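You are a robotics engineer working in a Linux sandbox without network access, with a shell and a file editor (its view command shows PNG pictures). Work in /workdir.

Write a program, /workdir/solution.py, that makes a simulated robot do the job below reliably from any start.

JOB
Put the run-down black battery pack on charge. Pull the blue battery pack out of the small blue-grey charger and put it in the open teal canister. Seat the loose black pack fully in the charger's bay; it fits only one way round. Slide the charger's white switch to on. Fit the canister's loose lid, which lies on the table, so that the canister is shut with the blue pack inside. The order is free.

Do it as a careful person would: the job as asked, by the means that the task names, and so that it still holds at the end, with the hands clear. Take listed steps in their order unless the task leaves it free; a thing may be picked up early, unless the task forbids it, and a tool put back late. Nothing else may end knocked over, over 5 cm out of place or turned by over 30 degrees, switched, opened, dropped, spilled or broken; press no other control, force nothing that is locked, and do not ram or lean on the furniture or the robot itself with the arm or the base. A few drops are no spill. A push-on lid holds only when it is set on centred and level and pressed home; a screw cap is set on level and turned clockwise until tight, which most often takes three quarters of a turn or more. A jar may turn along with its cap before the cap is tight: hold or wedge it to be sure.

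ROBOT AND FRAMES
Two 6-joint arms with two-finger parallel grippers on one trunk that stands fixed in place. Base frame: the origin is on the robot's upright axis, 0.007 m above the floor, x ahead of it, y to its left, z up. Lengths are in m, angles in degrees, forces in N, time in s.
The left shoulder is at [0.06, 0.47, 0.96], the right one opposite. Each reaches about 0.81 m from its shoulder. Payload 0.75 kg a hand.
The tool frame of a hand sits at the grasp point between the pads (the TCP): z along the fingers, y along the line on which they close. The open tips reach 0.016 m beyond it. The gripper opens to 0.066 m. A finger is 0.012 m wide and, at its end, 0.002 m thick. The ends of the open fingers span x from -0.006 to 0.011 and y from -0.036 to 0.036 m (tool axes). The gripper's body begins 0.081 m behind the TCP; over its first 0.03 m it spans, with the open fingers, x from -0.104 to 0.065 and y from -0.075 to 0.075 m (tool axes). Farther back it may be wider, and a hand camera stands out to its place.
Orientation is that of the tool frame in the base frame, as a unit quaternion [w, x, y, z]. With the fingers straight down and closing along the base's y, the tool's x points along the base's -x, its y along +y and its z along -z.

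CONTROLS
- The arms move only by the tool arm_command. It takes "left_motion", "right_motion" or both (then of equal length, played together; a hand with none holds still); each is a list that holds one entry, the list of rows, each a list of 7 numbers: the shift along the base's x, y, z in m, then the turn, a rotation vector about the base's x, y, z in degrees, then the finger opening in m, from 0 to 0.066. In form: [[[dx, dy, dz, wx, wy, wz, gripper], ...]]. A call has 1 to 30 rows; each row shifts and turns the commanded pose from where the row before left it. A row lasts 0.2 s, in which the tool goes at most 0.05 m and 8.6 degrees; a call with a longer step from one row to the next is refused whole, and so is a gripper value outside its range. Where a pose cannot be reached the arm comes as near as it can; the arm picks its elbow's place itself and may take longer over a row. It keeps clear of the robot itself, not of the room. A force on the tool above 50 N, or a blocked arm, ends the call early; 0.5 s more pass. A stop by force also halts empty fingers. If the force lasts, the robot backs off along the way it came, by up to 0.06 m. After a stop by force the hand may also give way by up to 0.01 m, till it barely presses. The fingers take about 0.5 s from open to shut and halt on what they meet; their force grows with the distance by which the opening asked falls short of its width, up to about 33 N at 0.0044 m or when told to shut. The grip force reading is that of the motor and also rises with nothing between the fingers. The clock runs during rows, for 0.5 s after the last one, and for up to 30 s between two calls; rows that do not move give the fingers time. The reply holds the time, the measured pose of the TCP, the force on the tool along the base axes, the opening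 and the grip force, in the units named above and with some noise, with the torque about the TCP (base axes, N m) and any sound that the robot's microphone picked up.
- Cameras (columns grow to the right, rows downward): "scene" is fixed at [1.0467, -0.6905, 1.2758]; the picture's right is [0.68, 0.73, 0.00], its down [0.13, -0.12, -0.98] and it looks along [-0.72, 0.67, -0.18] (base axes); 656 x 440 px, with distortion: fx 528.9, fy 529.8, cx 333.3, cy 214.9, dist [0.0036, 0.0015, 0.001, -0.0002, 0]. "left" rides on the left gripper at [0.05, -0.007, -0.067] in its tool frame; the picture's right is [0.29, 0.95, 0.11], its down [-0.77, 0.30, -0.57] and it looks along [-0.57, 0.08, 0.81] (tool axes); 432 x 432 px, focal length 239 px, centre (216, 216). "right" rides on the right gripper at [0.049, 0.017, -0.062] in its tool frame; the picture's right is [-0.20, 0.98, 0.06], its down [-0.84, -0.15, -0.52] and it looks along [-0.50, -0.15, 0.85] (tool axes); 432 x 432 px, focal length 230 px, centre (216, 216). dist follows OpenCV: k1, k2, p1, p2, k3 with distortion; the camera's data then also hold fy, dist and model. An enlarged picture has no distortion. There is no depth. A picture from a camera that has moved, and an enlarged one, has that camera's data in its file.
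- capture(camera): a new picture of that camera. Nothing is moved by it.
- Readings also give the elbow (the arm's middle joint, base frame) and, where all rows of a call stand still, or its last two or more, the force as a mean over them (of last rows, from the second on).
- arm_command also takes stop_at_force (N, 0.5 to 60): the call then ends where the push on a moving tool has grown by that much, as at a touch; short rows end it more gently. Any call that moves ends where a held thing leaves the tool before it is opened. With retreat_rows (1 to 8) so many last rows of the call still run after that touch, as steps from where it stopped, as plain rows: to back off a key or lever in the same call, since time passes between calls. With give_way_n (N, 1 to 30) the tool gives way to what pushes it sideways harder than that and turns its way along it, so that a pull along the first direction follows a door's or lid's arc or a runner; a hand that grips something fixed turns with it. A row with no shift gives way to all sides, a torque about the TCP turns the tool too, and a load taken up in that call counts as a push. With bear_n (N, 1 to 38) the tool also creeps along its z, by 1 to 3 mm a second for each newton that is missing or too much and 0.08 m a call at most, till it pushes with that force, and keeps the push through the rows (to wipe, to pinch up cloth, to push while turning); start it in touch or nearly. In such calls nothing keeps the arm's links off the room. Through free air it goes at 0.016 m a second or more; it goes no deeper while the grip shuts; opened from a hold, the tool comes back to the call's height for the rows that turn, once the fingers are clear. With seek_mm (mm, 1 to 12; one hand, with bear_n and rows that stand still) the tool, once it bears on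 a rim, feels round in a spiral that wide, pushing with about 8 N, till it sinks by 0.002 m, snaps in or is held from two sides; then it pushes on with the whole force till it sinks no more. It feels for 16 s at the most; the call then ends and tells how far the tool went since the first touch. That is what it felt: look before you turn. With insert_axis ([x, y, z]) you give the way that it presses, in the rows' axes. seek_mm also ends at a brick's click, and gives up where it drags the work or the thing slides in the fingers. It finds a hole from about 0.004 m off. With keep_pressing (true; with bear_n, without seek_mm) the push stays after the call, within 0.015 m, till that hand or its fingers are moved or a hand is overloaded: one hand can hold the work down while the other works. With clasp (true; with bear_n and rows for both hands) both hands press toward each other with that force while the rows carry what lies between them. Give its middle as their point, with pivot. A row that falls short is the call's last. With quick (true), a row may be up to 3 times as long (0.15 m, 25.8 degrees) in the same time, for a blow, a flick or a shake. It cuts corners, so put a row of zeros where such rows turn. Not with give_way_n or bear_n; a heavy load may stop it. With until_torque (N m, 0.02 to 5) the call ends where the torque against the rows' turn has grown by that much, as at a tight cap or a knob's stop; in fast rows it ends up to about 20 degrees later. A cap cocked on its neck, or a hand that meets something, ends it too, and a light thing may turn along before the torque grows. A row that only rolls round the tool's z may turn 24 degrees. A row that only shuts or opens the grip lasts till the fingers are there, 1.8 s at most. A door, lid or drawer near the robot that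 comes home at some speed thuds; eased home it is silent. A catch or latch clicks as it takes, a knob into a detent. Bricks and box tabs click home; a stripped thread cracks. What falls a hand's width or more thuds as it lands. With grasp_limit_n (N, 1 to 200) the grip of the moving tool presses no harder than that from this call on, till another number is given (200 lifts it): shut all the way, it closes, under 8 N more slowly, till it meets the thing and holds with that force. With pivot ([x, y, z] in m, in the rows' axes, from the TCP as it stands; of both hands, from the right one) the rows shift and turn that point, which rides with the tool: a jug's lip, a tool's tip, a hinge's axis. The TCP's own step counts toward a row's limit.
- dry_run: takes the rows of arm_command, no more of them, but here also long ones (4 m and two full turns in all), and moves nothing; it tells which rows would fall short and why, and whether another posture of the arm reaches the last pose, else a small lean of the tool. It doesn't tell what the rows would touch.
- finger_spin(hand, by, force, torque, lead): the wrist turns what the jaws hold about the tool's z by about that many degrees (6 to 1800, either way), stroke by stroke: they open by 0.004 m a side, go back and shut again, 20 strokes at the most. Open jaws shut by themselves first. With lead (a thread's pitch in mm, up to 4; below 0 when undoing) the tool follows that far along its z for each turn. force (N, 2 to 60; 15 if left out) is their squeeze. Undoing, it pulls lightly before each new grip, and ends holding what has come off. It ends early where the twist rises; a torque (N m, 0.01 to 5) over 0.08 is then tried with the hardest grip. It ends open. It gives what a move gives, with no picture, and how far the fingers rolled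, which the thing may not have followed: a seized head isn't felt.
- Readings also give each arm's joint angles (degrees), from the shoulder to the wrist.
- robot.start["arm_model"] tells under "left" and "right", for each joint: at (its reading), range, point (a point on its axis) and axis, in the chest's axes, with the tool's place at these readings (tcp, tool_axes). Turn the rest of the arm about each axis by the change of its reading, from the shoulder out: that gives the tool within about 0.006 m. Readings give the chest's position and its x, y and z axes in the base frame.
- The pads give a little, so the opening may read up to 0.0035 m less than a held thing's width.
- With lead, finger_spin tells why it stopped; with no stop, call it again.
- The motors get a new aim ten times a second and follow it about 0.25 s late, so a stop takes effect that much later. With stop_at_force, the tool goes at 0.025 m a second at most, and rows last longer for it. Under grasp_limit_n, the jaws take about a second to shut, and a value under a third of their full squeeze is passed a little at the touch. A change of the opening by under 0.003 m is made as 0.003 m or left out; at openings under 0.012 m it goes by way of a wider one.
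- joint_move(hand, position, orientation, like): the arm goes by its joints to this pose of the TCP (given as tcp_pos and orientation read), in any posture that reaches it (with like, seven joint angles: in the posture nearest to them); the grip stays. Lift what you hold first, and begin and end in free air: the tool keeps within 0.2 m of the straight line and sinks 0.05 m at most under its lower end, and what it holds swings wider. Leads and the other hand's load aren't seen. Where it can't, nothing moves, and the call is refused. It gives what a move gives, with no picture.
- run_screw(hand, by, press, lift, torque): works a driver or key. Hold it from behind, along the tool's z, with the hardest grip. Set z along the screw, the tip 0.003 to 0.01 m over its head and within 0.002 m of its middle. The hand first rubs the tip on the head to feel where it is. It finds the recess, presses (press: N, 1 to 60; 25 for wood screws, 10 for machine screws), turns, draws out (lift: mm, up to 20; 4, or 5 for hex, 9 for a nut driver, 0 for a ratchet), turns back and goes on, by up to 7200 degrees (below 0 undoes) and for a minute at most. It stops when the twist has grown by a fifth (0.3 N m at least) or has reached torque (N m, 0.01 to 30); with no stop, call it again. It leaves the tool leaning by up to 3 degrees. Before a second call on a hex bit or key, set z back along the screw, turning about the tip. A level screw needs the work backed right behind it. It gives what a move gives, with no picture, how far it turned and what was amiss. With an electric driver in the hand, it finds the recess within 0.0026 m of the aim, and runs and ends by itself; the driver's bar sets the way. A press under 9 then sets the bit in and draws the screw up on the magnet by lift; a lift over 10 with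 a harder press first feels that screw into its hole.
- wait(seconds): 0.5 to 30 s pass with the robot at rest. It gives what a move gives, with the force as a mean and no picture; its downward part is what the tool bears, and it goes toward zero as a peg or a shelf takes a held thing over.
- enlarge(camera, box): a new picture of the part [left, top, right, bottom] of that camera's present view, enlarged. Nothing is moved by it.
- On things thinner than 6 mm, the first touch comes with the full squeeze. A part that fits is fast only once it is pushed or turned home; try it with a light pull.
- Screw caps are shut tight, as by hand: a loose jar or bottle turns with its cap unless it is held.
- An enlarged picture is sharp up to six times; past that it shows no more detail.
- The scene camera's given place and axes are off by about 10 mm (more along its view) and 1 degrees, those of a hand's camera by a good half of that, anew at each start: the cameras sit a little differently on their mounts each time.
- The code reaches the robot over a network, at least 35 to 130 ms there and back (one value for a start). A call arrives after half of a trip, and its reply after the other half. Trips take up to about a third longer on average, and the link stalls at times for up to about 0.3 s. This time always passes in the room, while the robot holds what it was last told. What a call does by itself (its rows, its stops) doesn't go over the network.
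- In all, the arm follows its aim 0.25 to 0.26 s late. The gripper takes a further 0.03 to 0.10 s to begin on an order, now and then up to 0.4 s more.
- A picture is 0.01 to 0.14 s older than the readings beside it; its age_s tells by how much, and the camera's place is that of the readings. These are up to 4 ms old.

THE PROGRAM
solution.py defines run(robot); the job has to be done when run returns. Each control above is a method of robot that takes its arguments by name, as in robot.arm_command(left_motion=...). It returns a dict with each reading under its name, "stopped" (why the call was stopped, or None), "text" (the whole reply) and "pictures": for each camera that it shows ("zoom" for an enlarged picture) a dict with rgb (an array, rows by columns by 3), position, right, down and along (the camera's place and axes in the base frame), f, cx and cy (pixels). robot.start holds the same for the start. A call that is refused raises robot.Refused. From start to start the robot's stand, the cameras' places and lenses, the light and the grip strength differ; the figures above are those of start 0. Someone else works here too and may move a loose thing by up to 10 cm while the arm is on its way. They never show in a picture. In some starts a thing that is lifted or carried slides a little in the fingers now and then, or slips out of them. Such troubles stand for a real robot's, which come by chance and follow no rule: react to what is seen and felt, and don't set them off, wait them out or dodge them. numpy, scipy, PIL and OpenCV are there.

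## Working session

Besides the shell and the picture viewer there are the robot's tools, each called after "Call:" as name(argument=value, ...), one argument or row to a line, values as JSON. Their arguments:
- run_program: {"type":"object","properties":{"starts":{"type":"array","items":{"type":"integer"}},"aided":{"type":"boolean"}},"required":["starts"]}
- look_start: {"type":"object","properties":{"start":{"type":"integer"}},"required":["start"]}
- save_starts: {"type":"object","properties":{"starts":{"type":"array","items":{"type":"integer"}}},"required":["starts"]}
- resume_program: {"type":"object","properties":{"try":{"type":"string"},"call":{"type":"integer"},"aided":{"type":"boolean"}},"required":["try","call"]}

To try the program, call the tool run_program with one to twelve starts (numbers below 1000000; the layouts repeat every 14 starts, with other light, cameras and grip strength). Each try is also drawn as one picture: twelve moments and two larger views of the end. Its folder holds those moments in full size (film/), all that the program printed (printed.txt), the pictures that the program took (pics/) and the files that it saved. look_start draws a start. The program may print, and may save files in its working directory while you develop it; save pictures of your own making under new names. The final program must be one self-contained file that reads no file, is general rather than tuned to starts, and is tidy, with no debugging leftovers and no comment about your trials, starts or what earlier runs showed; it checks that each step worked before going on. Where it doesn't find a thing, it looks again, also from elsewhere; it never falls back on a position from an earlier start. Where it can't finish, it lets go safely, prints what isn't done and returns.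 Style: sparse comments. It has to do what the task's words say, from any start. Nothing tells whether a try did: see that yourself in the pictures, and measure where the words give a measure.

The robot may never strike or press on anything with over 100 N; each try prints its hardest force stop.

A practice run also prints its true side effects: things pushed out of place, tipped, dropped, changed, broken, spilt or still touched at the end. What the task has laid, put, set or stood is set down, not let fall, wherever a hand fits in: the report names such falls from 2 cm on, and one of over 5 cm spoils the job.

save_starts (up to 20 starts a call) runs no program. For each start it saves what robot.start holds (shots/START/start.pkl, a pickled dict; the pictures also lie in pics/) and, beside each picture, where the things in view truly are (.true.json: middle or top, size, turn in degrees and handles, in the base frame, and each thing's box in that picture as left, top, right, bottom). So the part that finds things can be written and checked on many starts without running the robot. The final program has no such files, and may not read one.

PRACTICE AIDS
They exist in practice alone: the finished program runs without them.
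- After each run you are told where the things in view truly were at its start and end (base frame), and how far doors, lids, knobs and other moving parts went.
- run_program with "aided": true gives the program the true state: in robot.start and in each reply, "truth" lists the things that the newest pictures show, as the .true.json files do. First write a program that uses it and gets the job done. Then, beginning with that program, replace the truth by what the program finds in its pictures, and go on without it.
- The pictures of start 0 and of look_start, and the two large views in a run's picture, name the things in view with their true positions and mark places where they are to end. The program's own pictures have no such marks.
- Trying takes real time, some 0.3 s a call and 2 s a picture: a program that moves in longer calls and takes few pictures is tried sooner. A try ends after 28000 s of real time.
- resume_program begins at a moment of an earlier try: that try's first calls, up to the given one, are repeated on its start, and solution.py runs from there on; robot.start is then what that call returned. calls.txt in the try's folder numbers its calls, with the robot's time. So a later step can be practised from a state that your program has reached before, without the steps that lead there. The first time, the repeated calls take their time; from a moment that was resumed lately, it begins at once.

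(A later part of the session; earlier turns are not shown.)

View /workdir/runs/038_start48/film.png

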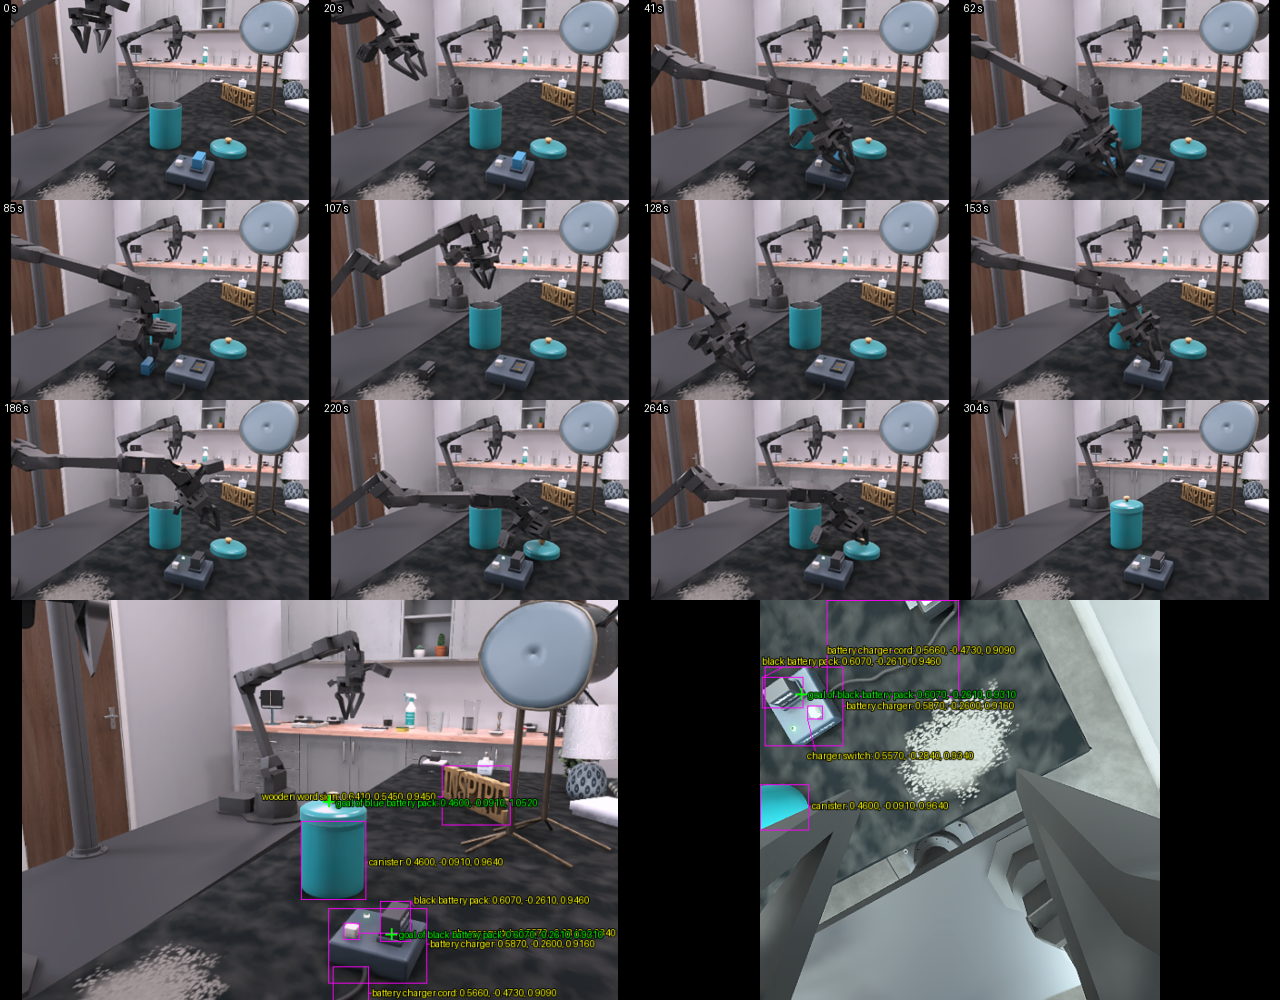

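```bash
cd /workdir && ls && wc -l src/*.py && cat b.sh && cat src/10_base.py src/20_fit.py
```

```text
an1.py
an2.py
an3.py
an4.py
an5.py
an6.py
b.sh
dev.py
ed.py
kin.py
lg.py
lib0.py
lst.py
main.py
mkx.py
mont.py
obs.pkl
off.py
pics
pp.sh
runs
sh.py
shc.py
shots
solution.py
src
src_031
src_036
src_038
src_old
ss.sh
start0
t1.py
t10.py
t11.py
t12.py
t13.py
t14.py
t15.py
t16.py
t17.py
t18.pkl
t18.py
t19.py
t2.py
t20.py
t21.py
t22.py
t23.py
t24.py
t3.py
t4.py
t5.py
t6.py
t7.py
t8.py
t9.py
tools.py
x.py
x_drop.py
x_flip.py
x_push0.py
   85 src/10_base.py
  319 src/20_fit.py
  315 src/30_hand.py
  164 src/40_things.py
  299 src/50_bench.py
  488 src/60_job.py
 1670 total
cat src/*.py ${1:-/dev/null} dev.py > solution.py && python3 -c "import solution"
"""Swaps the pack in the charger, switches the charger on and shuts the old pack in the canister."""
import contextlib
import copy
import itertools

import cv2
import numpy as np
from scipy.spatial.transform import Rotation

X, Y, Z = np.eye(3)
OPEN = 0.066
TIP = 0.016


class Trouble(Exception):
    """A step did not work."""


def unit(v):
    return v / (np.linalg.norm(v, axis=-1, keepdims=True) + 1e-12)


def turn(vector):
    return Rotation.from_rotvec(vector).as_matrix()


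def about(axis, degrees):
    return turn(np.radians(degrees) * np.asarray(axis))


def rotvec(R):
    return Rotation.from_matrix(R).as_rotvec()


def swing(a, b):
    """The smallest rotation that takes direction a to direction b."""
    axis = np.cross(a, b)
    return turn(unit(axis) * np.arctan2(np.linalg.norm(axis), a @ b))


def wrap(degrees, period=360):
    return (degrees + period / 2) % period - period / 2


def heading(v):
    return np.degrees(np.arctan2(v[1], v[0]))


def angle(a, b):
    return np.degrees(np.arccos(np.clip(unit(a) @ unit(b), -1, 1)))


class Pose:
    """A frame; calling it maps its own points to those of its parent."""

    def __init__(self, p=(0, 0, 0), R=np.eye(3)):
        self.p, self.R = np.array(p, float), np.array(R, float)

    def __call__(self, points):
        return np.asarray(points) @ self.R.T + self.p

    def __matmul__(self, other):
        return Pose(self(other.p), self.R @ other.R)

    def inv(self):
        return Pose(-self.R.T @ self.p, self.R.T)

    def shifted(self, d):
        return Pose(self.p + d, self.R)

    def turned(self, R, centre):
        return Pose(centre + R @ (self.p - centre), R @ self.R)

    def near(self, other, distance, degrees):
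        return np.linalg.norm(self.p - other.p) < distance and np.linalg.norm(rotvec(self.R @ other.R.T)) < np.radians(degrees)

    @property
    def yaw(self):
        return heading(self.R[:, 1]) - 90

    @property
    def tilt(self):
        return angle(self.R[:, 2], Z)


# ---------------------------------------------------------------- pictures and edge fitting

class View:
    """A picture with its pinhole camera."""

    def __init__(self, picture):
        rgb = np.ascontiguousarray(picture["rgb"], dtype=np.uint8)
        self.f, self.c = picture["f"], np.array([picture["cx"], picture["cy"]]) - 0.5
        if "dist" in picture:
            K = np.array([[self.f, 0, self.c[0]], [0, picture.get("fy", self.f), self.c[1]], [0, 0, 1]])
            flat = K.copy()
            flat[1, 1] = self.f
            rgb = cv2.undistort(rgb, K, np.array(picture["dist"], float), None, flat)
        axes = np.column_stack([picture[k] for k in ("right", "down", "along")])
        self.pose = Pose(picture["position"], Rotation.from_matrix(axes).as_matrix())
        self.rgb = rgb
        self.tone = cv2.GaussianBlur(np.sqrt(rgb.astype(np.float32) + 20) * 20, (0, 0), 0.7)
        self.hidden = np.zeros(rgb.shape[:2], np.uint8)

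    def project(self, points):
        q = (np.asarray(points) - self.pose.p) @ self.pose.R
        return q[..., :2] / np.maximum(q[..., 2:], 1e-3) * self.f + self.c

    def rays(self, uv):
        q = (np.asarray(uv, float) - self.c) / self.f
        return np.concatenate([q, np.ones_like(q[..., :1])], -1) @ self.pose.R.T

    def at_height(self, uv, z):
        d = self.rays(uv)
        return self.pose.p + d * (z - self.pose.p[2]) / np.minimum(d[..., 2:], -1e-3)

    def shows(self, uv, border=3):
        h, w = self.hidden.shape
        u, v = np.clip(uv[..., 0], -1, w).astype(int), np.clip(uv[..., 1], -1, h).astype(int)
        inside = (u >= border) & (u < w - border) & (v >= border) & (v < h - border)
        return inside & (self.hidden[np.clip(v, 0, h - 1), np.clip(u, 0, w - 1)] == 0)

    def outline(self, points, margin=0):
        mask = np.zeros_like(self.hidden)
        hull = cv2.convexHull(np.clip(self.project(points), -9000, 9000).round().astype(np.int32))
        cv2.fillConvexPoly(mask, hull, 1)
        if margin:
            cv2.polylines(mask, [hull], True, 1, 2 * margin)
        return mask


def sample(image, uv):
    flat = uv.reshape(-1, 2).astype(np.float32)
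    grid = np.zeros((-(-len(flat) // 512) * 512, 2), np.float32)
    grid[:len(flat)] = np.clip(flat, -9000, 9000)
    out = cv2.remap(image, grid.reshape(-1, 512, 2), None, cv2.INTER_LINEAR, borderMode=cv2.BORDER_REPLICATE)
    return out.reshape(len(grid), -1)[:len(flat)].reshape(uv.shape[:-1] + image.shape[2:])


def edge_rows(points, tangents, weight):
    """Edges are rows of point, tangent and weight."""
    return np.column_stack([points, np.broadcast_to(tangents, points.shape), np.broadcast_to(weight, len(points))])


def line(a, b, n):
    return a + np.outer((np.arange(n) + 0.5) / n, np.subtract(b, a))


def outside(excess):
    """Signed distance to a shape from how far points lie beyond each of its extents."""
    return np.linalg.norm(np.maximum(excess, 0), axis=1) + np.minimum(excess.max(1), 0)


class Box:
    """A box with rounded edges."""

    def __init__(self, low, high, radius, weight=1.0, crease=0.3, foot=0.5):
        self.mid, self.half = np.add(low, high) / 2, np.subtract(high, low) / 2
        self.radius, self.weight, self.crease, self.foot = radius, weight, crease, foot

    def corners(self):
        return self.mid + self.half * np.array(list(itertools.product((-1, 1), repeat=3)))

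    def skin(self):
        grid = np.array(list(itertools.product(*(np.linspace(-1, 1, int(h / 0.006) + 2) for h in self.half))))
        return self.mid + self.half * grid[np.abs(grid).max(1) == 1]

    def gap(self, points):
        return outside(np.abs(points - self.mid) - self.half)

    def edges(self, eye):
        rows, core, axes = [], self.half - self.radius, np.eye(3)
        for k, si, sj in itertools.product(range(3), (-1, 1), (-1, 1)):
            i, j = (k + 1) % 3, (k + 2) % 3
            ni, nj = si * axes[i], sj * axes[j]
            centre = self.mid + ni * core[i] + nj * core[j]
            reach = np.linalg.norm(eye - centre)
            facing = sorted(((eye - centre) @ n - self.radius) / reach for n in (ni, nj))
            if facing[1] <= 0 or 0 < facing[0] < 0.12 or core[k] < 0.001:
                continue
            if facing[0] > 0:
                out, weight = unit(ni + nj), self.crease
            else:
                out = unit(np.cross(axes[k], eye - centre))
                out, weight = out * np.sign(out @ (ni + nj)), self.foot if (ni + nj)[2] < 0 else 1.0
            span = axes[k] * (core[k] - 0.0005)
            count = int(np.clip(core[k] / 0.0012, 4, 24))
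            rows.append(edge_rows(line(centre - span, centre + span, count) + out * self.radius,
                                  axes[k], weight * self.weight))
        return np.vstack(rows) if rows else np.zeros((0, 7))

    def hides(self, eye, points):
        d = points - eye + 1e-9
        half = self.half + 0.0004
        a, b = (self.mid - half - eye) / d, (self.mid + half - eye) / d
        enter, leave = np.minimum(a, b).max(1), np.maximum(a, b).min(1)
        return (enter < leave) & (enter < 0.985)


class Round:
    """An upright convex solid of revolution, given as (radius, height) pairs and seen from above."""

    def __init__(self, profile, weight=1.0, count=72):
        self.r, self.z = np.array(profile).T
        phi = np.linspace(0, 2 * np.pi, count, endpoint=False)
        self.out, self.weight = np.column_stack([np.cos(phi), np.sin(phi), 0 * phi]), weight

    def ring(self, r, z):
        return self.out * np.reshape(r, (-1, 1)) + Z * np.reshape(z, (-1, 1))

    def corners(self):
        return np.vstack([self.ring(r, z) for r, z in zip(self.r, self.z)])

    skin = corners

    def gap(self, points):
        away = np.linalg.norm(points[:, :2], axis=1)
        return outside(np.column_stack([away - self.r.max(), points[:, 2] - self.z[-1]]))

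    def edges(self, eye):
        k = np.argmax(np.arctan2(self.r - (self.out @ eye)[:, None], eye[2] - self.z), 1)
        return edge_rows(self.ring(self.r[k], self.z[k]), np.cross(Z, self.out), self.weight)

    def hides(self, eye, points):
        t = (self.z[:, None] - eye[2]) / (points[:, 2] - eye[2] + 1e-9)
        crossing = eye[:2] + t[..., None] * (points - eye)[:, :2]
        return ((t > 0) & (t < 0.985) & (np.linalg.norm(crossing, axis=2) < self.r[:, None] + 0.001)).any(0)


class Tube(Round):
    """An open cylinder: its rim, and the foot and flanks where they show."""

    def gap(self, points):
        away = np.linalg.norm(points[:, :2], axis=1)
        return outside(np.column_stack([np.abs(away - self.r[-1]) - 0.001, points[:, 2] - self.z[-1]]))

    def edges(self, eye):
        r, height, away = self.r[-1], self.z[-1], np.linalg.norm(eye[:2])
        tangents = np.cross(Z, self.out)
        rows = [edge_rows(self.ring(r, height), tangents, 1.0),
                edge_rows(self.ring(r, 0.002), tangents, 1.0)[self.out @ eye > r + 0.01]]
        if away > r + 0.02:
            for side in (-1, 1):
                foot = about(Z, heading(eye) + side * np.degrees(np.arccos(r / away))) @ X * r
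                rows.append(edge_rows(line(foot + 0.005 * Z, foot + 0.85 * height * Z, 20), Z, 1.0))
        return np.vstack(rows)


class Model:
    """A rigid thing made of parts that hide each other."""

    def __init__(self, *parts):
        self.parts = parts

    def corners(self):
        return np.vstack([part.corners() for part in self.parts])

    def skin(self):
        return np.vstack([part.skin() for part in self.parts])

    def gap(self, points):
        return min(part.gap(points).min() for part in self.parts)

    def edges(self, eye):
        rows = []
        for part in self.parts:
            e = part.edges(eye)
            for other in self.parts:
                if other is not part and len(e):
                    e = e[~other.hides(eye, e[:, :3])]
            rows.append(e[e[:, 6] > 0])
        return np.vstack(rows)


def match_edges(view, model, pose, reach):
    """For each visible model edge point: its place, its normal in the picture, the offset to the seen edge, weights."""
    e = model.edges(pose.inv()(view.pose.p))
    e = e[view.shows(view.project(pose(e[:, :3])))]
    if not len(e):
        return np.zeros((0, 3)), np.zeros((0, 2)), np.zeros(0), np.zeros(0), np.zeros(0)
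    points = pose(e[:, :3])
    uv = view.project(points)
    along = unit(view.project(pose(e[:, :3] + 1e-4 * e[:, 3:6])) - uv)
    normal = along[:, ::-1] * [1, -1]
    steps = np.arange(-reach - 1, reach + 1.01, 0.5)
    grid = uv[:, None] + steps[:, None] * normal[:, None]
    profile = np.mean([sample(view.tone, grid + k * along[:, None]) for k in (-2, -1, 0, 1, 2)], 0)
    slope = np.linalg.norm(profile[:, 2:] - profile[:, :-2], axis=2)
    left, mid, right = slope[:, :-2], slope[:, 1:-1], slope[:, 2:]
    steps = steps[2:-2]
    peaks = np.where((mid >= left) & (mid > right), mid, 0)
    best = np.arange(len(e)), np.argmax(np.sqrt(peaks) * np.exp(-0.7 * (steps / reach) ** 2), 1)
    bend = np.minimum(left[best] - 2 * mid[best] + right[best], -1e-6)
    offset = steps[best[1]] + np.clip(0.25 * (left[best] - right[best]) / bend, -0.25, 0.25)
    return points, normal, offset, e[:, 6], np.clip((peaks[best] - 1.5) / 5, 0, 1)


def fit(views, model, start, slack, first=None, pivot=(0, 0, 0), capture=6):
    """Moves the model onto the pictures' edges.

    slack: how far the start may be off at the model's point `pivot`, in m along and in degrees about the axes.
    capture: how many pixels away edges are looked for.
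    The result carries its `model`, the `count` of visible edges, the share of them that was found (`score`)
    and the covariance (`spread`).
    """
    views = views if isinstance(views, list) else [views]
    prior = np.diag(1 / np.r_[slack[:3], np.radians(slack[3:])] ** 2)
    pose = first or start
    for reach in (r for r in (30, 20, 12, 6, 4, 3, 2, 2, 1.5) if r <= capture):
        rows = []
        for view in views:
            points, normal, offset, weight, strength = match_edges(view, model, pose, reach)
            q = (points - view.pose.p) @ view.pose.R
            inward = -(normal * q[:, :2]).sum(1) / q[:, 2]
            g = (np.column_stack([normal, inward]) * view.f / q[:, 2:]) @ view.pose.R.T
            rows.append(np.column_stack([g, np.cross(points - pose(pivot), g), offset, weight * strength]))
        rows = np.vstack(rows)
        J, offset, weight = rows[:, :6], rows[:, 6], rows[:, 7]
        drift = np.r_[pose(pivot) - start(pivot), rotvec(pose.R @ start.R.T)]
        step = np.zeros(6)
        for scale in reach * np.array([1, 0.6, 0.4, 0.3, 0.3]):
            w = weight / (1 + ((offset - J @ step) / scale) ** 2) ** 2 / reach ** 2
            spread = np.linalg.inv(J.T @ (J * w[:, None]) + prior)
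            step = spread @ (J.T @ (w * offset) - prior @ drift)
        pose = pose.turned(turn(step[3:]), pose(pivot)).shifted(step[:3])
    found = total = 0
    for view in views:
        _, _, offset, weight, strength = match_edges(view, model, pose, 2.5)
        found += (weight * strength * np.exp(-0.5 * offset ** 2)).sum()
        total += weight.sum()
    pose.model, pose.count, pose.score, pose.spread = model, total, found / max(total, 1), spread
    return pose


def polish(views, model, start, slack, first=None, tries=12, enough=0.88):
    """The best of several fits, each begun a little off the best so far."""
    best, rng = fit(views, model, start, slack, first), np.random.default_rng(0)
    middle = model.corners().mean(0)
    for _ in range(tries):
        if best.score > enough:
            break
        off = rng.normal(size=6) * np.minimum(slack, [0.002, 0.002, 0.004, 3, 3, 2])
        first = best.turned(turn(np.radians(off[3:])), best(middle)).shifted(off[:3])
        best = max(best, fit(views, model, start, slack, first), key=lambda f: f.score)
    return best


def edge_field(tone):
    """Saturated edge strength as a vector at twice the gradient's angle."""
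    dx, dy = (cv2.Sobel(tone, cv2.CV_32F, *order) / 8 for order in ((1, 0), (0, 1)))
    energy = (dx * dx + dy * dy).sum(2)
    return np.dstack([(dx * dx - dy * dy).sum(2), 2 * (dx * dy).sum(2)]) / (energy + 60)[..., None]


def slid(views, model, pose, extent, keep=4):
    """Likely poses of a model that may have shifted by up to `extent`, seen from one place."""
    view = views[0]
    e = model.edges(pose.inv()(view.pose.p))[::2]
    field = cv2.GaussianBlur(sum(edge_field(view.tone) for view in views), (0, 0), 2)
    shifts = np.array(list(itertools.product(*(np.arange(-most, most + 1e-4, 0.001) for most in extent))))
    d = view.project(pose(e[:, :3] + 1e-4 * e[:, 3:6])) - view.project(pose(e[:, :3]))
    phase = 2 * np.arctan2(-d[:, 0], d[:, 1])
    seen = sample(field, view.project(shifts[:, None] + pose(e[:, :3])))
    score = seen[..., 0] @ np.cos(phase) + seen[..., 1] @ np.sin(phase)
    for _ in range(keep):
        shift = shifts[score.argmax()]
        score[np.linalg.norm(shifts - shift, axis=1) < 0.003] = -1
        yield pose.shifted(shift)


def search(view, model, centre, level, radius, yaws, keep=3):
    """Likely level poses of a model round `centre`, from a template of its edges `level` above its origin."""
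    z = centre[2] + level
    height = view.pose.p[2] - z
    if height < 0.02:
        return []
    cell = max(1.5 * np.linalg.norm(view.pose.p - [centre[0], centre[1], z]) / view.f, radius / 170)
    templates = []
    for yaw in yaws:
        pose = Pose(centre, about(Z, yaw))
        e = model.edges(pose.inv()(view.pose.p))
        e = e[np.abs(e[:, 2] - level) < max(0.009, 2 * cell * height / radius)]
        a, b = (view.at_height(view.project(pose(e[:, :3] + k * e[:, 3:6])), z) for k in (0, 1e-4))
        templates.append(((a - centre)[:, :2] / cell, 2 * np.arctan2((a - b)[:, 0], (b - a)[:, 1]), e[:, 6]))
    arm = int(min(max(np.abs(t[0]).max(initial=1) for t in templates), 250)) + 2
    reach = int(radius / cell) + 1
    axis = np.arange(-arm - reach, arm + reach + 1) * cell
    gx, gy = np.meshgrid(axis + centre[0], axis + centre[1])
    uv = view.project(np.dstack([gx, gy, np.full_like(gx, z)]))
    field = edge_field(sample(view.tone, uv)) * view.shows(uv)[..., None]
    scores = []
    for spots, phase, weight in templates:
        kernel = np.zeros((2 * arm + 1, 2 * arm + 1, 2), np.float32)
        u, v = np.clip(spots.round().astype(int) + arm, 0, 2 * arm).T
        np.add.at(kernel, (v, u), np.column_stack([np.cos(phase), np.sin(phase)]) * weight[:, None])
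        scores.append(cv2.matchTemplate(field.astype(np.float32), kernel, cv2.TM_CCORR) / max(weight.sum(), 1))
    best, which, found = np.max(scores, 0), np.argmax(scores, 0), []
    while len(found) < keep and best.max() > 0.12:
        v, u = np.unravel_index(best.argmax(), best.shape)
        found.append(Pose(centre + np.array([u - reach, v - reach, 0]) * cell, about(Z, yaws[which[v, u]])))
        cv2.circle(best, (int(u), int(v)), int(np.clip(radius / 6, 0.003, 0.012) / cell) + 1, 0, -1)
    return found
```

```bash
cd /workdir && cat src/30_hand.py
```

```text
# ---------------------------------------------------------------- the arms

HAND_BODY = np.vstack([Box(low, high, 0).skin() for low, high in [
    ((-0.02, -0.075, -0.105), (0.02, 0.075, -0.081)), ((-0.035, -0.035, -0.23), (0.03, 0.035, -0.081)),
    ((-0.104, -0.025, -0.135), (-0.04, 0.025, -0.09)), ((0.04, -0.025, -0.085), (0.066, 0.025, -0.056))]])


class Fingers:
    """The fingers' edges and volume in the tool frame."""

    # start (x, y from the pad, distance from the tip), direction, length
    LINES = [((0.0065, 0, 0), (0.208, 0.08, 1), 0.04), ((-0.0036, 0, 0), (-0.321, 0.08, 1), 0.05),
             ((0.0065, 0.0017, 0), (0.208, 0.415, 1), 0.033), ((-0.0036, 0, 0), (1, 0, 0), 0.01),
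             ((0.0007, 0.0015, 0.0184), (0.214, 0.08, 1), 0.025), ((0.0007, 0.0015, 0.0184), (-0.33, 0.08, 1), 0.03)]
    # distance from the tip, x from and to, y from and to
    SECTIONS = [(0, -0.0036, 0.0065, 0, 0.002), (0.045, -0.018, 0.016, 0.0036, 0.02), (0.065, -0.025, 0.029, 0.005, 0.026)]

    def __init__(self, opening):
        self.tip = np.array([0, opening / 2, -TIP])

    def edges(self, eye):
        rows = []
        for side, (start, way, length) in itertools.product((-1, 1), self.LINES):
            a, d = (self.tip + start) * [1, side, -1], np.multiply(way, [1, side, -1])
            rows.append(edge_rows(line(a + 0.001 * d, a + (length - 0.001) * d, 20 if length > 0.02 else 8), unit(d), 1.0))
        return np.vstack(rows)

    def pieces(self):
        for side, pair in itertools.product((-1, 1), zip(self.SECTIONS, self.SECTIONS[1:])):
            yield (self.tip + [(x, y, s[0]) for s in pair for x in s[1:3] for y in s[3:]]) * [1, side, -1]


def locate_fingers(views, opening):
    """Where the fingers truly are in the tool frame as it is read; the views are given in that frame."""
    fingers = Fingers(opening)
    starts = slid(views, fingers, Pose(), (0.014, 0.012, 0.016))
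    return max((fit(views, fingers, start, [0.005] * 3 + [0.5] * 3) for start in starts), key=lambda f: f.score)


def hand_points(opening):
    """Points all over the hand, in the tool frame."""
    fingers = [piece[:4] + s * (piece[4:] - piece[:4]) for piece in Fingers(opening).pieces() for s in np.linspace(0, 1, 7)]
    return np.vstack([HAND_BODY, *fingers])


def by_tips(point, R):
    """The tool pose that puts the middle between the fingertips at a point."""
    return Pose(point - R @ [0.0014, 0, TIP], R)


def by_toes(point, R):
    """The same for the fingertips' lower corners."""
    return Pose(point - R @ [-0.0036, 0, TIP], R)


def attitude(azimuth, lean, bank=0):
    """Fingers pointing down and out toward `azimuth`, the camera on their upper side."""
    return about(Z, azimuth) @ about(X, bank) @ about(Y, -lean) @ np.diag([1.0, -1, -1])


class Arm:
    """An arm whose joints sag, stick and read a little off; it learns all three as it works."""

    # how far the command has to lead a joint that turns backward, and one that turns forward
    LEAD = np.radians([[-0.15, -2.8, -0.8, -0.14, -0.45, -0.12], [0.15, -0.3, 0.1, 0.14, 0.1, 0.12]])
    JITTER = np.radians([0.08, 0.17, 0.33, 0.18, 0.28, 0.2])
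    STIFFNESS = np.array([100, 265, 310, 105, 115, 10])  # N m / rad
    LEAST_BEND = np.radians(22)

    def __init__(self, robot, side):
        self.robot, self.side = robot, side
        model = robot.start["arm_model"][side]
        chest = Pose(robot.start["chest position"], np.transpose(robot.start["chest axes"]))
        self.joints = [i for i, (low, high) in enumerate(model["range"]) if high > low]
        self.zero = np.radians(model["at"])[self.joints]
        self.limits = np.radians(model["range"])[self.joints] + np.radians([4, -4])
        self.limits[2, 0] = self.LEAST_BEND
        self.points = chest(model["point"])[self.joints]
        self.axes = unit(np.array(model["axis"])[self.joints]) @ chest.R.T
        self.skews = np.array([np.cross(np.eye(3), axis) for axis in self.axes])
        self.tool = chest @ Pose(model["tcp"], Rotation.from_matrix(np.transpose(model["tool_axes"])).as_matrix())
        self.shoulder, self.outward = self.points[1], np.sign(self.points[1, 1])
        self.offsets = np.zeros(9)  # of the six joint readings, then of the camera's turn on its mount
        self.span = np.linalg.norm(self.wrist(self.chain(self.limits[:, 0])[0]))
        self.lead, self.doubt = self.LEAD.copy(), np.array([self.JITTER, self.JITTER]) ** 2
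        self.way = np.zeros(6, int)
        self.asked, self.pressing, self.adrift = OPEN, 0, True
        self.mount, self.mount_score = Pose(), 0
        self.heard = ""
        self.take(robot.start)
        self.home = self.aim = self.q
        self.finger_views = [self.in_tool_frame(robot.start["pictures"][side])]
        self.on_tool = self.finger_views[0].pose

    def take(self, reply):
        w, x, y, z = reply[f"{self.side}_orientation"]
        self.read = Pose(reply[f"{self.side}_tcp_pos"], Rotation.from_quat([x, y, z, w]).as_matrix())
        self.q = self.solve(self.read, np.radians(reply[f"{self.side}_joint angles"])[self.joints], true=False)
        self.force = np.array(reply[f"{self.side}_contact_force"])
        self.opening = reply[f"{self.side}_opening"]
        self.listen(reply)

    def listen(self, reply):
        self.heard += "".join(text for text in reply["text"].split("\n") if text.startswith("heard"))

    @property
    def snapped(self):
        """Whether something has snapped in and not popped out again."""
        return self.heard.rfind("snap") > self.heard.rfind("pop")

    @property
    def popped(self):
        return self.heard.rfind("pop") > self.heard.rfind("snap")

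    def chain(self, q, true=True):
        """The tool's pose, true or as read, its Jacobian and the joints' places."""
        R, t, axes, points = np.eye(3), np.zeros(3), [], []
        for axis, point, K, a in zip(self.axes, self.points, self.skews, q - self.zero + true * self.offsets[:6]):
            axes.append(R @ axis)
            points.append(R @ point + t)
            R = R @ (np.eye(3) + np.sin(a) * K + (1 - np.cos(a)) * K @ K)
            t = points[-1] - R @ point
        tool, axes, points = Pose(t, R) @ self.tool, np.array(axes), np.array(points)
        return tool, np.hstack([np.cross(axes, tool.p - points), axes]).T, points

    @property
    def pose(self):
        return self.chain(self.q)[0]

    def solve(self, target, q, true=True):
        q = q.copy()
        for _ in range(30):
            tool, J, _ = self.chain(q, true)
            error = np.r_[target.p - tool.p, rotvec(target.R @ tool.R.T)]
            if np.abs(error).max() < 1e-5:
                break
            step = np.linalg.solve(J.T @ J + 1e-5 * np.eye(6), J.T @ error)
            q += step * min(1, 0.4 / np.abs(step).max())
            q[2] = max(q[2], 0.1)
        return q

    def wrist(self, pose):
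        return pose.p - pose.R[:, 2] * np.linalg.norm(self.tool.p - self.points[4]) - self.shoulder

    def spare(self, pose):
        return self.span - np.linalg.norm(self.wrist(pose))

    def posture(self, target):
        """Joint angles for a pose, with the elbow up and the wrist bent down, or None."""
        if self.spare(target) < 0:
            return None
        bearing = heading(self.wrist(target)) - heading(self.points[4] - self.shoulder)
        seed = np.r_[self.zero[0] + np.radians(bearing) * self.axes[0, 2], np.radians([20, 70, 0, 70, 0])]
        tool, J, _ = self.chain(seed)
        rest = target.R @ (swing(tool.R[:, 2], target.R[:, 2]) @ tool.R).T
        seed[5] = rotvec(rest) @ target.R[:, 2] * np.sign(J[3:, 5] @ tool.R[:, 2])
        q = self.solve(target, seed)
        q[5] = np.radians(wrap(np.degrees(q[5])))
        allowed = np.all((q > self.limits[:, 0]) & (q < self.limits[:, 1]))
        return q if allowed and np.linalg.norm(self.chain(q)[0].p - target.p) < 0.001 else None

    def reaches(self, target):
        return self.posture(target) is not None

    def raised(self, pose, height):
        """The pose that much higher, drawn back as far as the arm's length demands."""
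        x, y, z = self.wrist(pose)
        excess = np.hypot(x, y) - np.sqrt(max((self.span - 0.001) ** 2 - (z + height) ** 2, 0.01))
        return pose.shifted(height * Z - max(excess, 0) * unit(np.array([x, y, 0])))

    def straight(self, target, step, q=None):
        q = self.q if q is None else q
        start = self.chain(q)[0]
        shift, spin = target.p - start.p, rotvec(target.R @ start.R.T)
        n = int(max(np.linalg.norm(shift) / step, np.linalg.norm(spin) / min(0.1, step * 12))) + 1
        path = []
        for s in np.arange(1, n + 1) / n:
            q = self.solve(Pose(start.p + s * shift, turn(s * spin) @ start.R), q)
            path.append(q)
        return path

    def sweep(self, a, b):
        """A path on which all joints turn together, easing in and out."""
        n = int(np.max(np.abs(b - a) / np.radians([2.2, 2.2, 4, 6, 6, 6]))) + 2
        return [a + (b - a) * s * s * (3 - 2 * s) for s in np.arange(1, n + 1) / n]

    def command(self, aims, openings, rest=1):
        """Takes the commanded pose through joint aims; False if the arm stopped short."""
        aims = np.array([self.aim, *aims])
        aims[1:] = np.clip(aims[1:], self.limits[:, 0] - np.radians([3, 3, 6, 3, 3, 3]), self.limits[:, 1] + np.radians(3))
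        poses, rows = [self.chain(q, true=False)[0] for q in aims], []
        for a, b, opening in zip(poses, poses[1:], openings):
            shift, spin = b.p - a.p, np.degrees(rotvec(b.R @ a.R.T))
            n = int(max(np.linalg.norm(shift) / 0.048, np.linalg.norm(spin) / 8.3)) + 1
            rows += [np.r_[shift / n, spin / n, opening].tolist()] * n
        self.asked = float(openings[-1])
        rows += [[0.0] * 6 + [self.asked]] * rest
        for i in range(0, len(rows), 30):
            reply = self.robot.arm_command(**{f"{self.side}_motion": [rows[i:i + 30]]})
            self.take(reply)
            if reply["stopped"] or "out of reach" in reply["text"]:
                self.aim, self.pressing, self.adrift = self.q, 0, True
                return False
        self.aim = aims[-1]
        return True

    def anchor(self):
        """Rows are relative and a stop loses track of the commanded pose; a joint move in free air sets it anew."""
        aim, like = self.q + self.LEAD.mean(0), np.zeros(7)
        like[self.joints] = np.degrees(aim)
        pose = self.chain(aim, true=False)[0]
        try:
            reply = self.robot.joint_move(hand=self.side, position=pose.p.tolist(), like=like.tolist(),
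                                          orientation=np.roll(Rotation.from_matrix(pose.R).as_quat(), 1).tolist())
        except self.robot.Refused:
            return
        self.take(reply)
        self.aim, self.adrift = aim, bool(reply["stopped"])

    def give(self, q, force):
        return -force * self.chain(q)[1][2] / self.STIFFNESS

    def follow(self, path, opening=None, press=None):
        """Runs a joint path, leading each joint by its sag and friction.

        With `press` the hand is taken to be in touch, and bears down with that many newtons by the path's end.
        """
        start, turned, aims = self.q, self.q, []
        for q, force in zip(path, np.linspace(self.pressing, press or 0, len(path) + 1)[1:]):
            moving = np.abs(q - turned) > 0.4 * self.JITTER
            self.way, turned = np.where(moving, q > turned, self.way), np.where(moving, q, turned)
            aims.append(q + self.way.choose(self.lead) + self.give(q, force))
        self.pressing = press or 0
        if not self.command(aims, np.linspace(self.asked, self.asked if opening is None else opening, len(path) + 1)[1:]):
            raise Trouble("the arm was stopped")
        self.doubt += (self.JITTER * (0.15 + 1.5 * np.linalg.norm((self.q - start)[1:5]))) ** 2
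        if press is None and not self.adrift:
            for j in np.flatnonzero(turned != start):
                self.learn((self.way[j], j), self.aim[j] - self.q[j], self.JITTER[j])

    def learn(self, slot, lead, jitter):
        spread = self.doubt[slot] + jitter ** 2
        gain, most = self.doubt[slot] / spread, 3 * np.sqrt(spread)
        self.lead[slot] += gain * np.clip(lead - self.lead[slot], -most, most)
        self.doubt[slot] *= 1 - gain

    def move(self, target, step=0.008, **how):
        self.follow(self.straight(target, step), **how)

    def settle(self, target, within=0.0015, tries=4):
        for attempt in range(tries):
            self.move(target)
            miss = np.linalg.norm((self.pose.p - target.p) * [1, 1, 0.6])
            if miss < within and np.linalg.norm(rotvec(target.R @ self.pose.R.T)) < 15 * within:
                break
            if attempt and miss > 0.008:
                raise Trouble("something is in the hand's way")

    def touch_down(self, height):
        """Lowers the hand till it rests on something, which it should with the tool at about that height."""
        start = self.pose
        for beyond in (0.001, 0.004, 0.007, 0.01):
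            before = self.pose.p[2]
            self.move(start.shifted(min(height - beyond - start.p[2], -0.003) * Z), 0.003, press=0)
            if self.pose.p[2] > height - beyond + 0.004 or (beyond > 0.001 and self.pose.p[2] > before - 0.0012):
                break

    def bear(self, force, q=None):
        """Bears down from the middle of the joints' friction, which then keeps the hand from sliding."""
        q = self.q if q is None else q
        forces = np.linspace(self.pressing, force, int(abs(force - self.pressing) / 5) + 2)[1:]
        self.pressing = force
        if not self.command([q + self.lead.mean(0) + self.give(q, f) for f in forces], [self.asked] * len(forces)):
            raise Trouble("the arm was stopped")

    def lift(self, height):
        if self.pressing:
            self.bear(0)
        target = self.raised(self.pose, height)
        for _ in range(2):
            if self.pose.p[2] < target.p[2] - 0.007:
                self.move(target, 0.004)

    def grip(self, opening):
        self.command([self.aim], [opening])

    def in_tool_frame(self, picture):
        view = View(picture)
        view.pose = self.read.inv() @ view.pose
        return view

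    def look(self):
        reply = self.robot.capture(camera=self.side)
        self.listen(reply)
        view = self.in_tool_frame(reply["pictures"][self.side])
        if self.opening > OPEN - 0.001 and (len(self.finger_views) < 4 or self.mount_score < 0.6):
            self.finger_views.append(copy.copy(view))
            fingers = locate_fingers(self.finger_views[-4:], self.opening)
            self.mount, self.mount_score = fingers.inv(), fingers.score
        self.on_tool = view.pose = self.mount @ view.pose
        view.hidden = np.max([view.outline(piece, 4) for piece in Fingers(self.opening).pieces()], 0)
        view.pose = self.camera
        return view

    @property
    def camera(self):
        return self.pose @ Pose(R=turn(self.offsets[6:])) @ self.on_tool

    def sensitivity(self, point):
        """How the seen pose of a thing at `point` changes with the offsets."""
        tool, J, points = self.chain(self.q)
        axes, points = np.vstack([J[3:].T, tool.R.T]), np.vstack([points, [tool.p] * 3])
        return np.hstack([np.cross(axes, point - points), axes]).T
```

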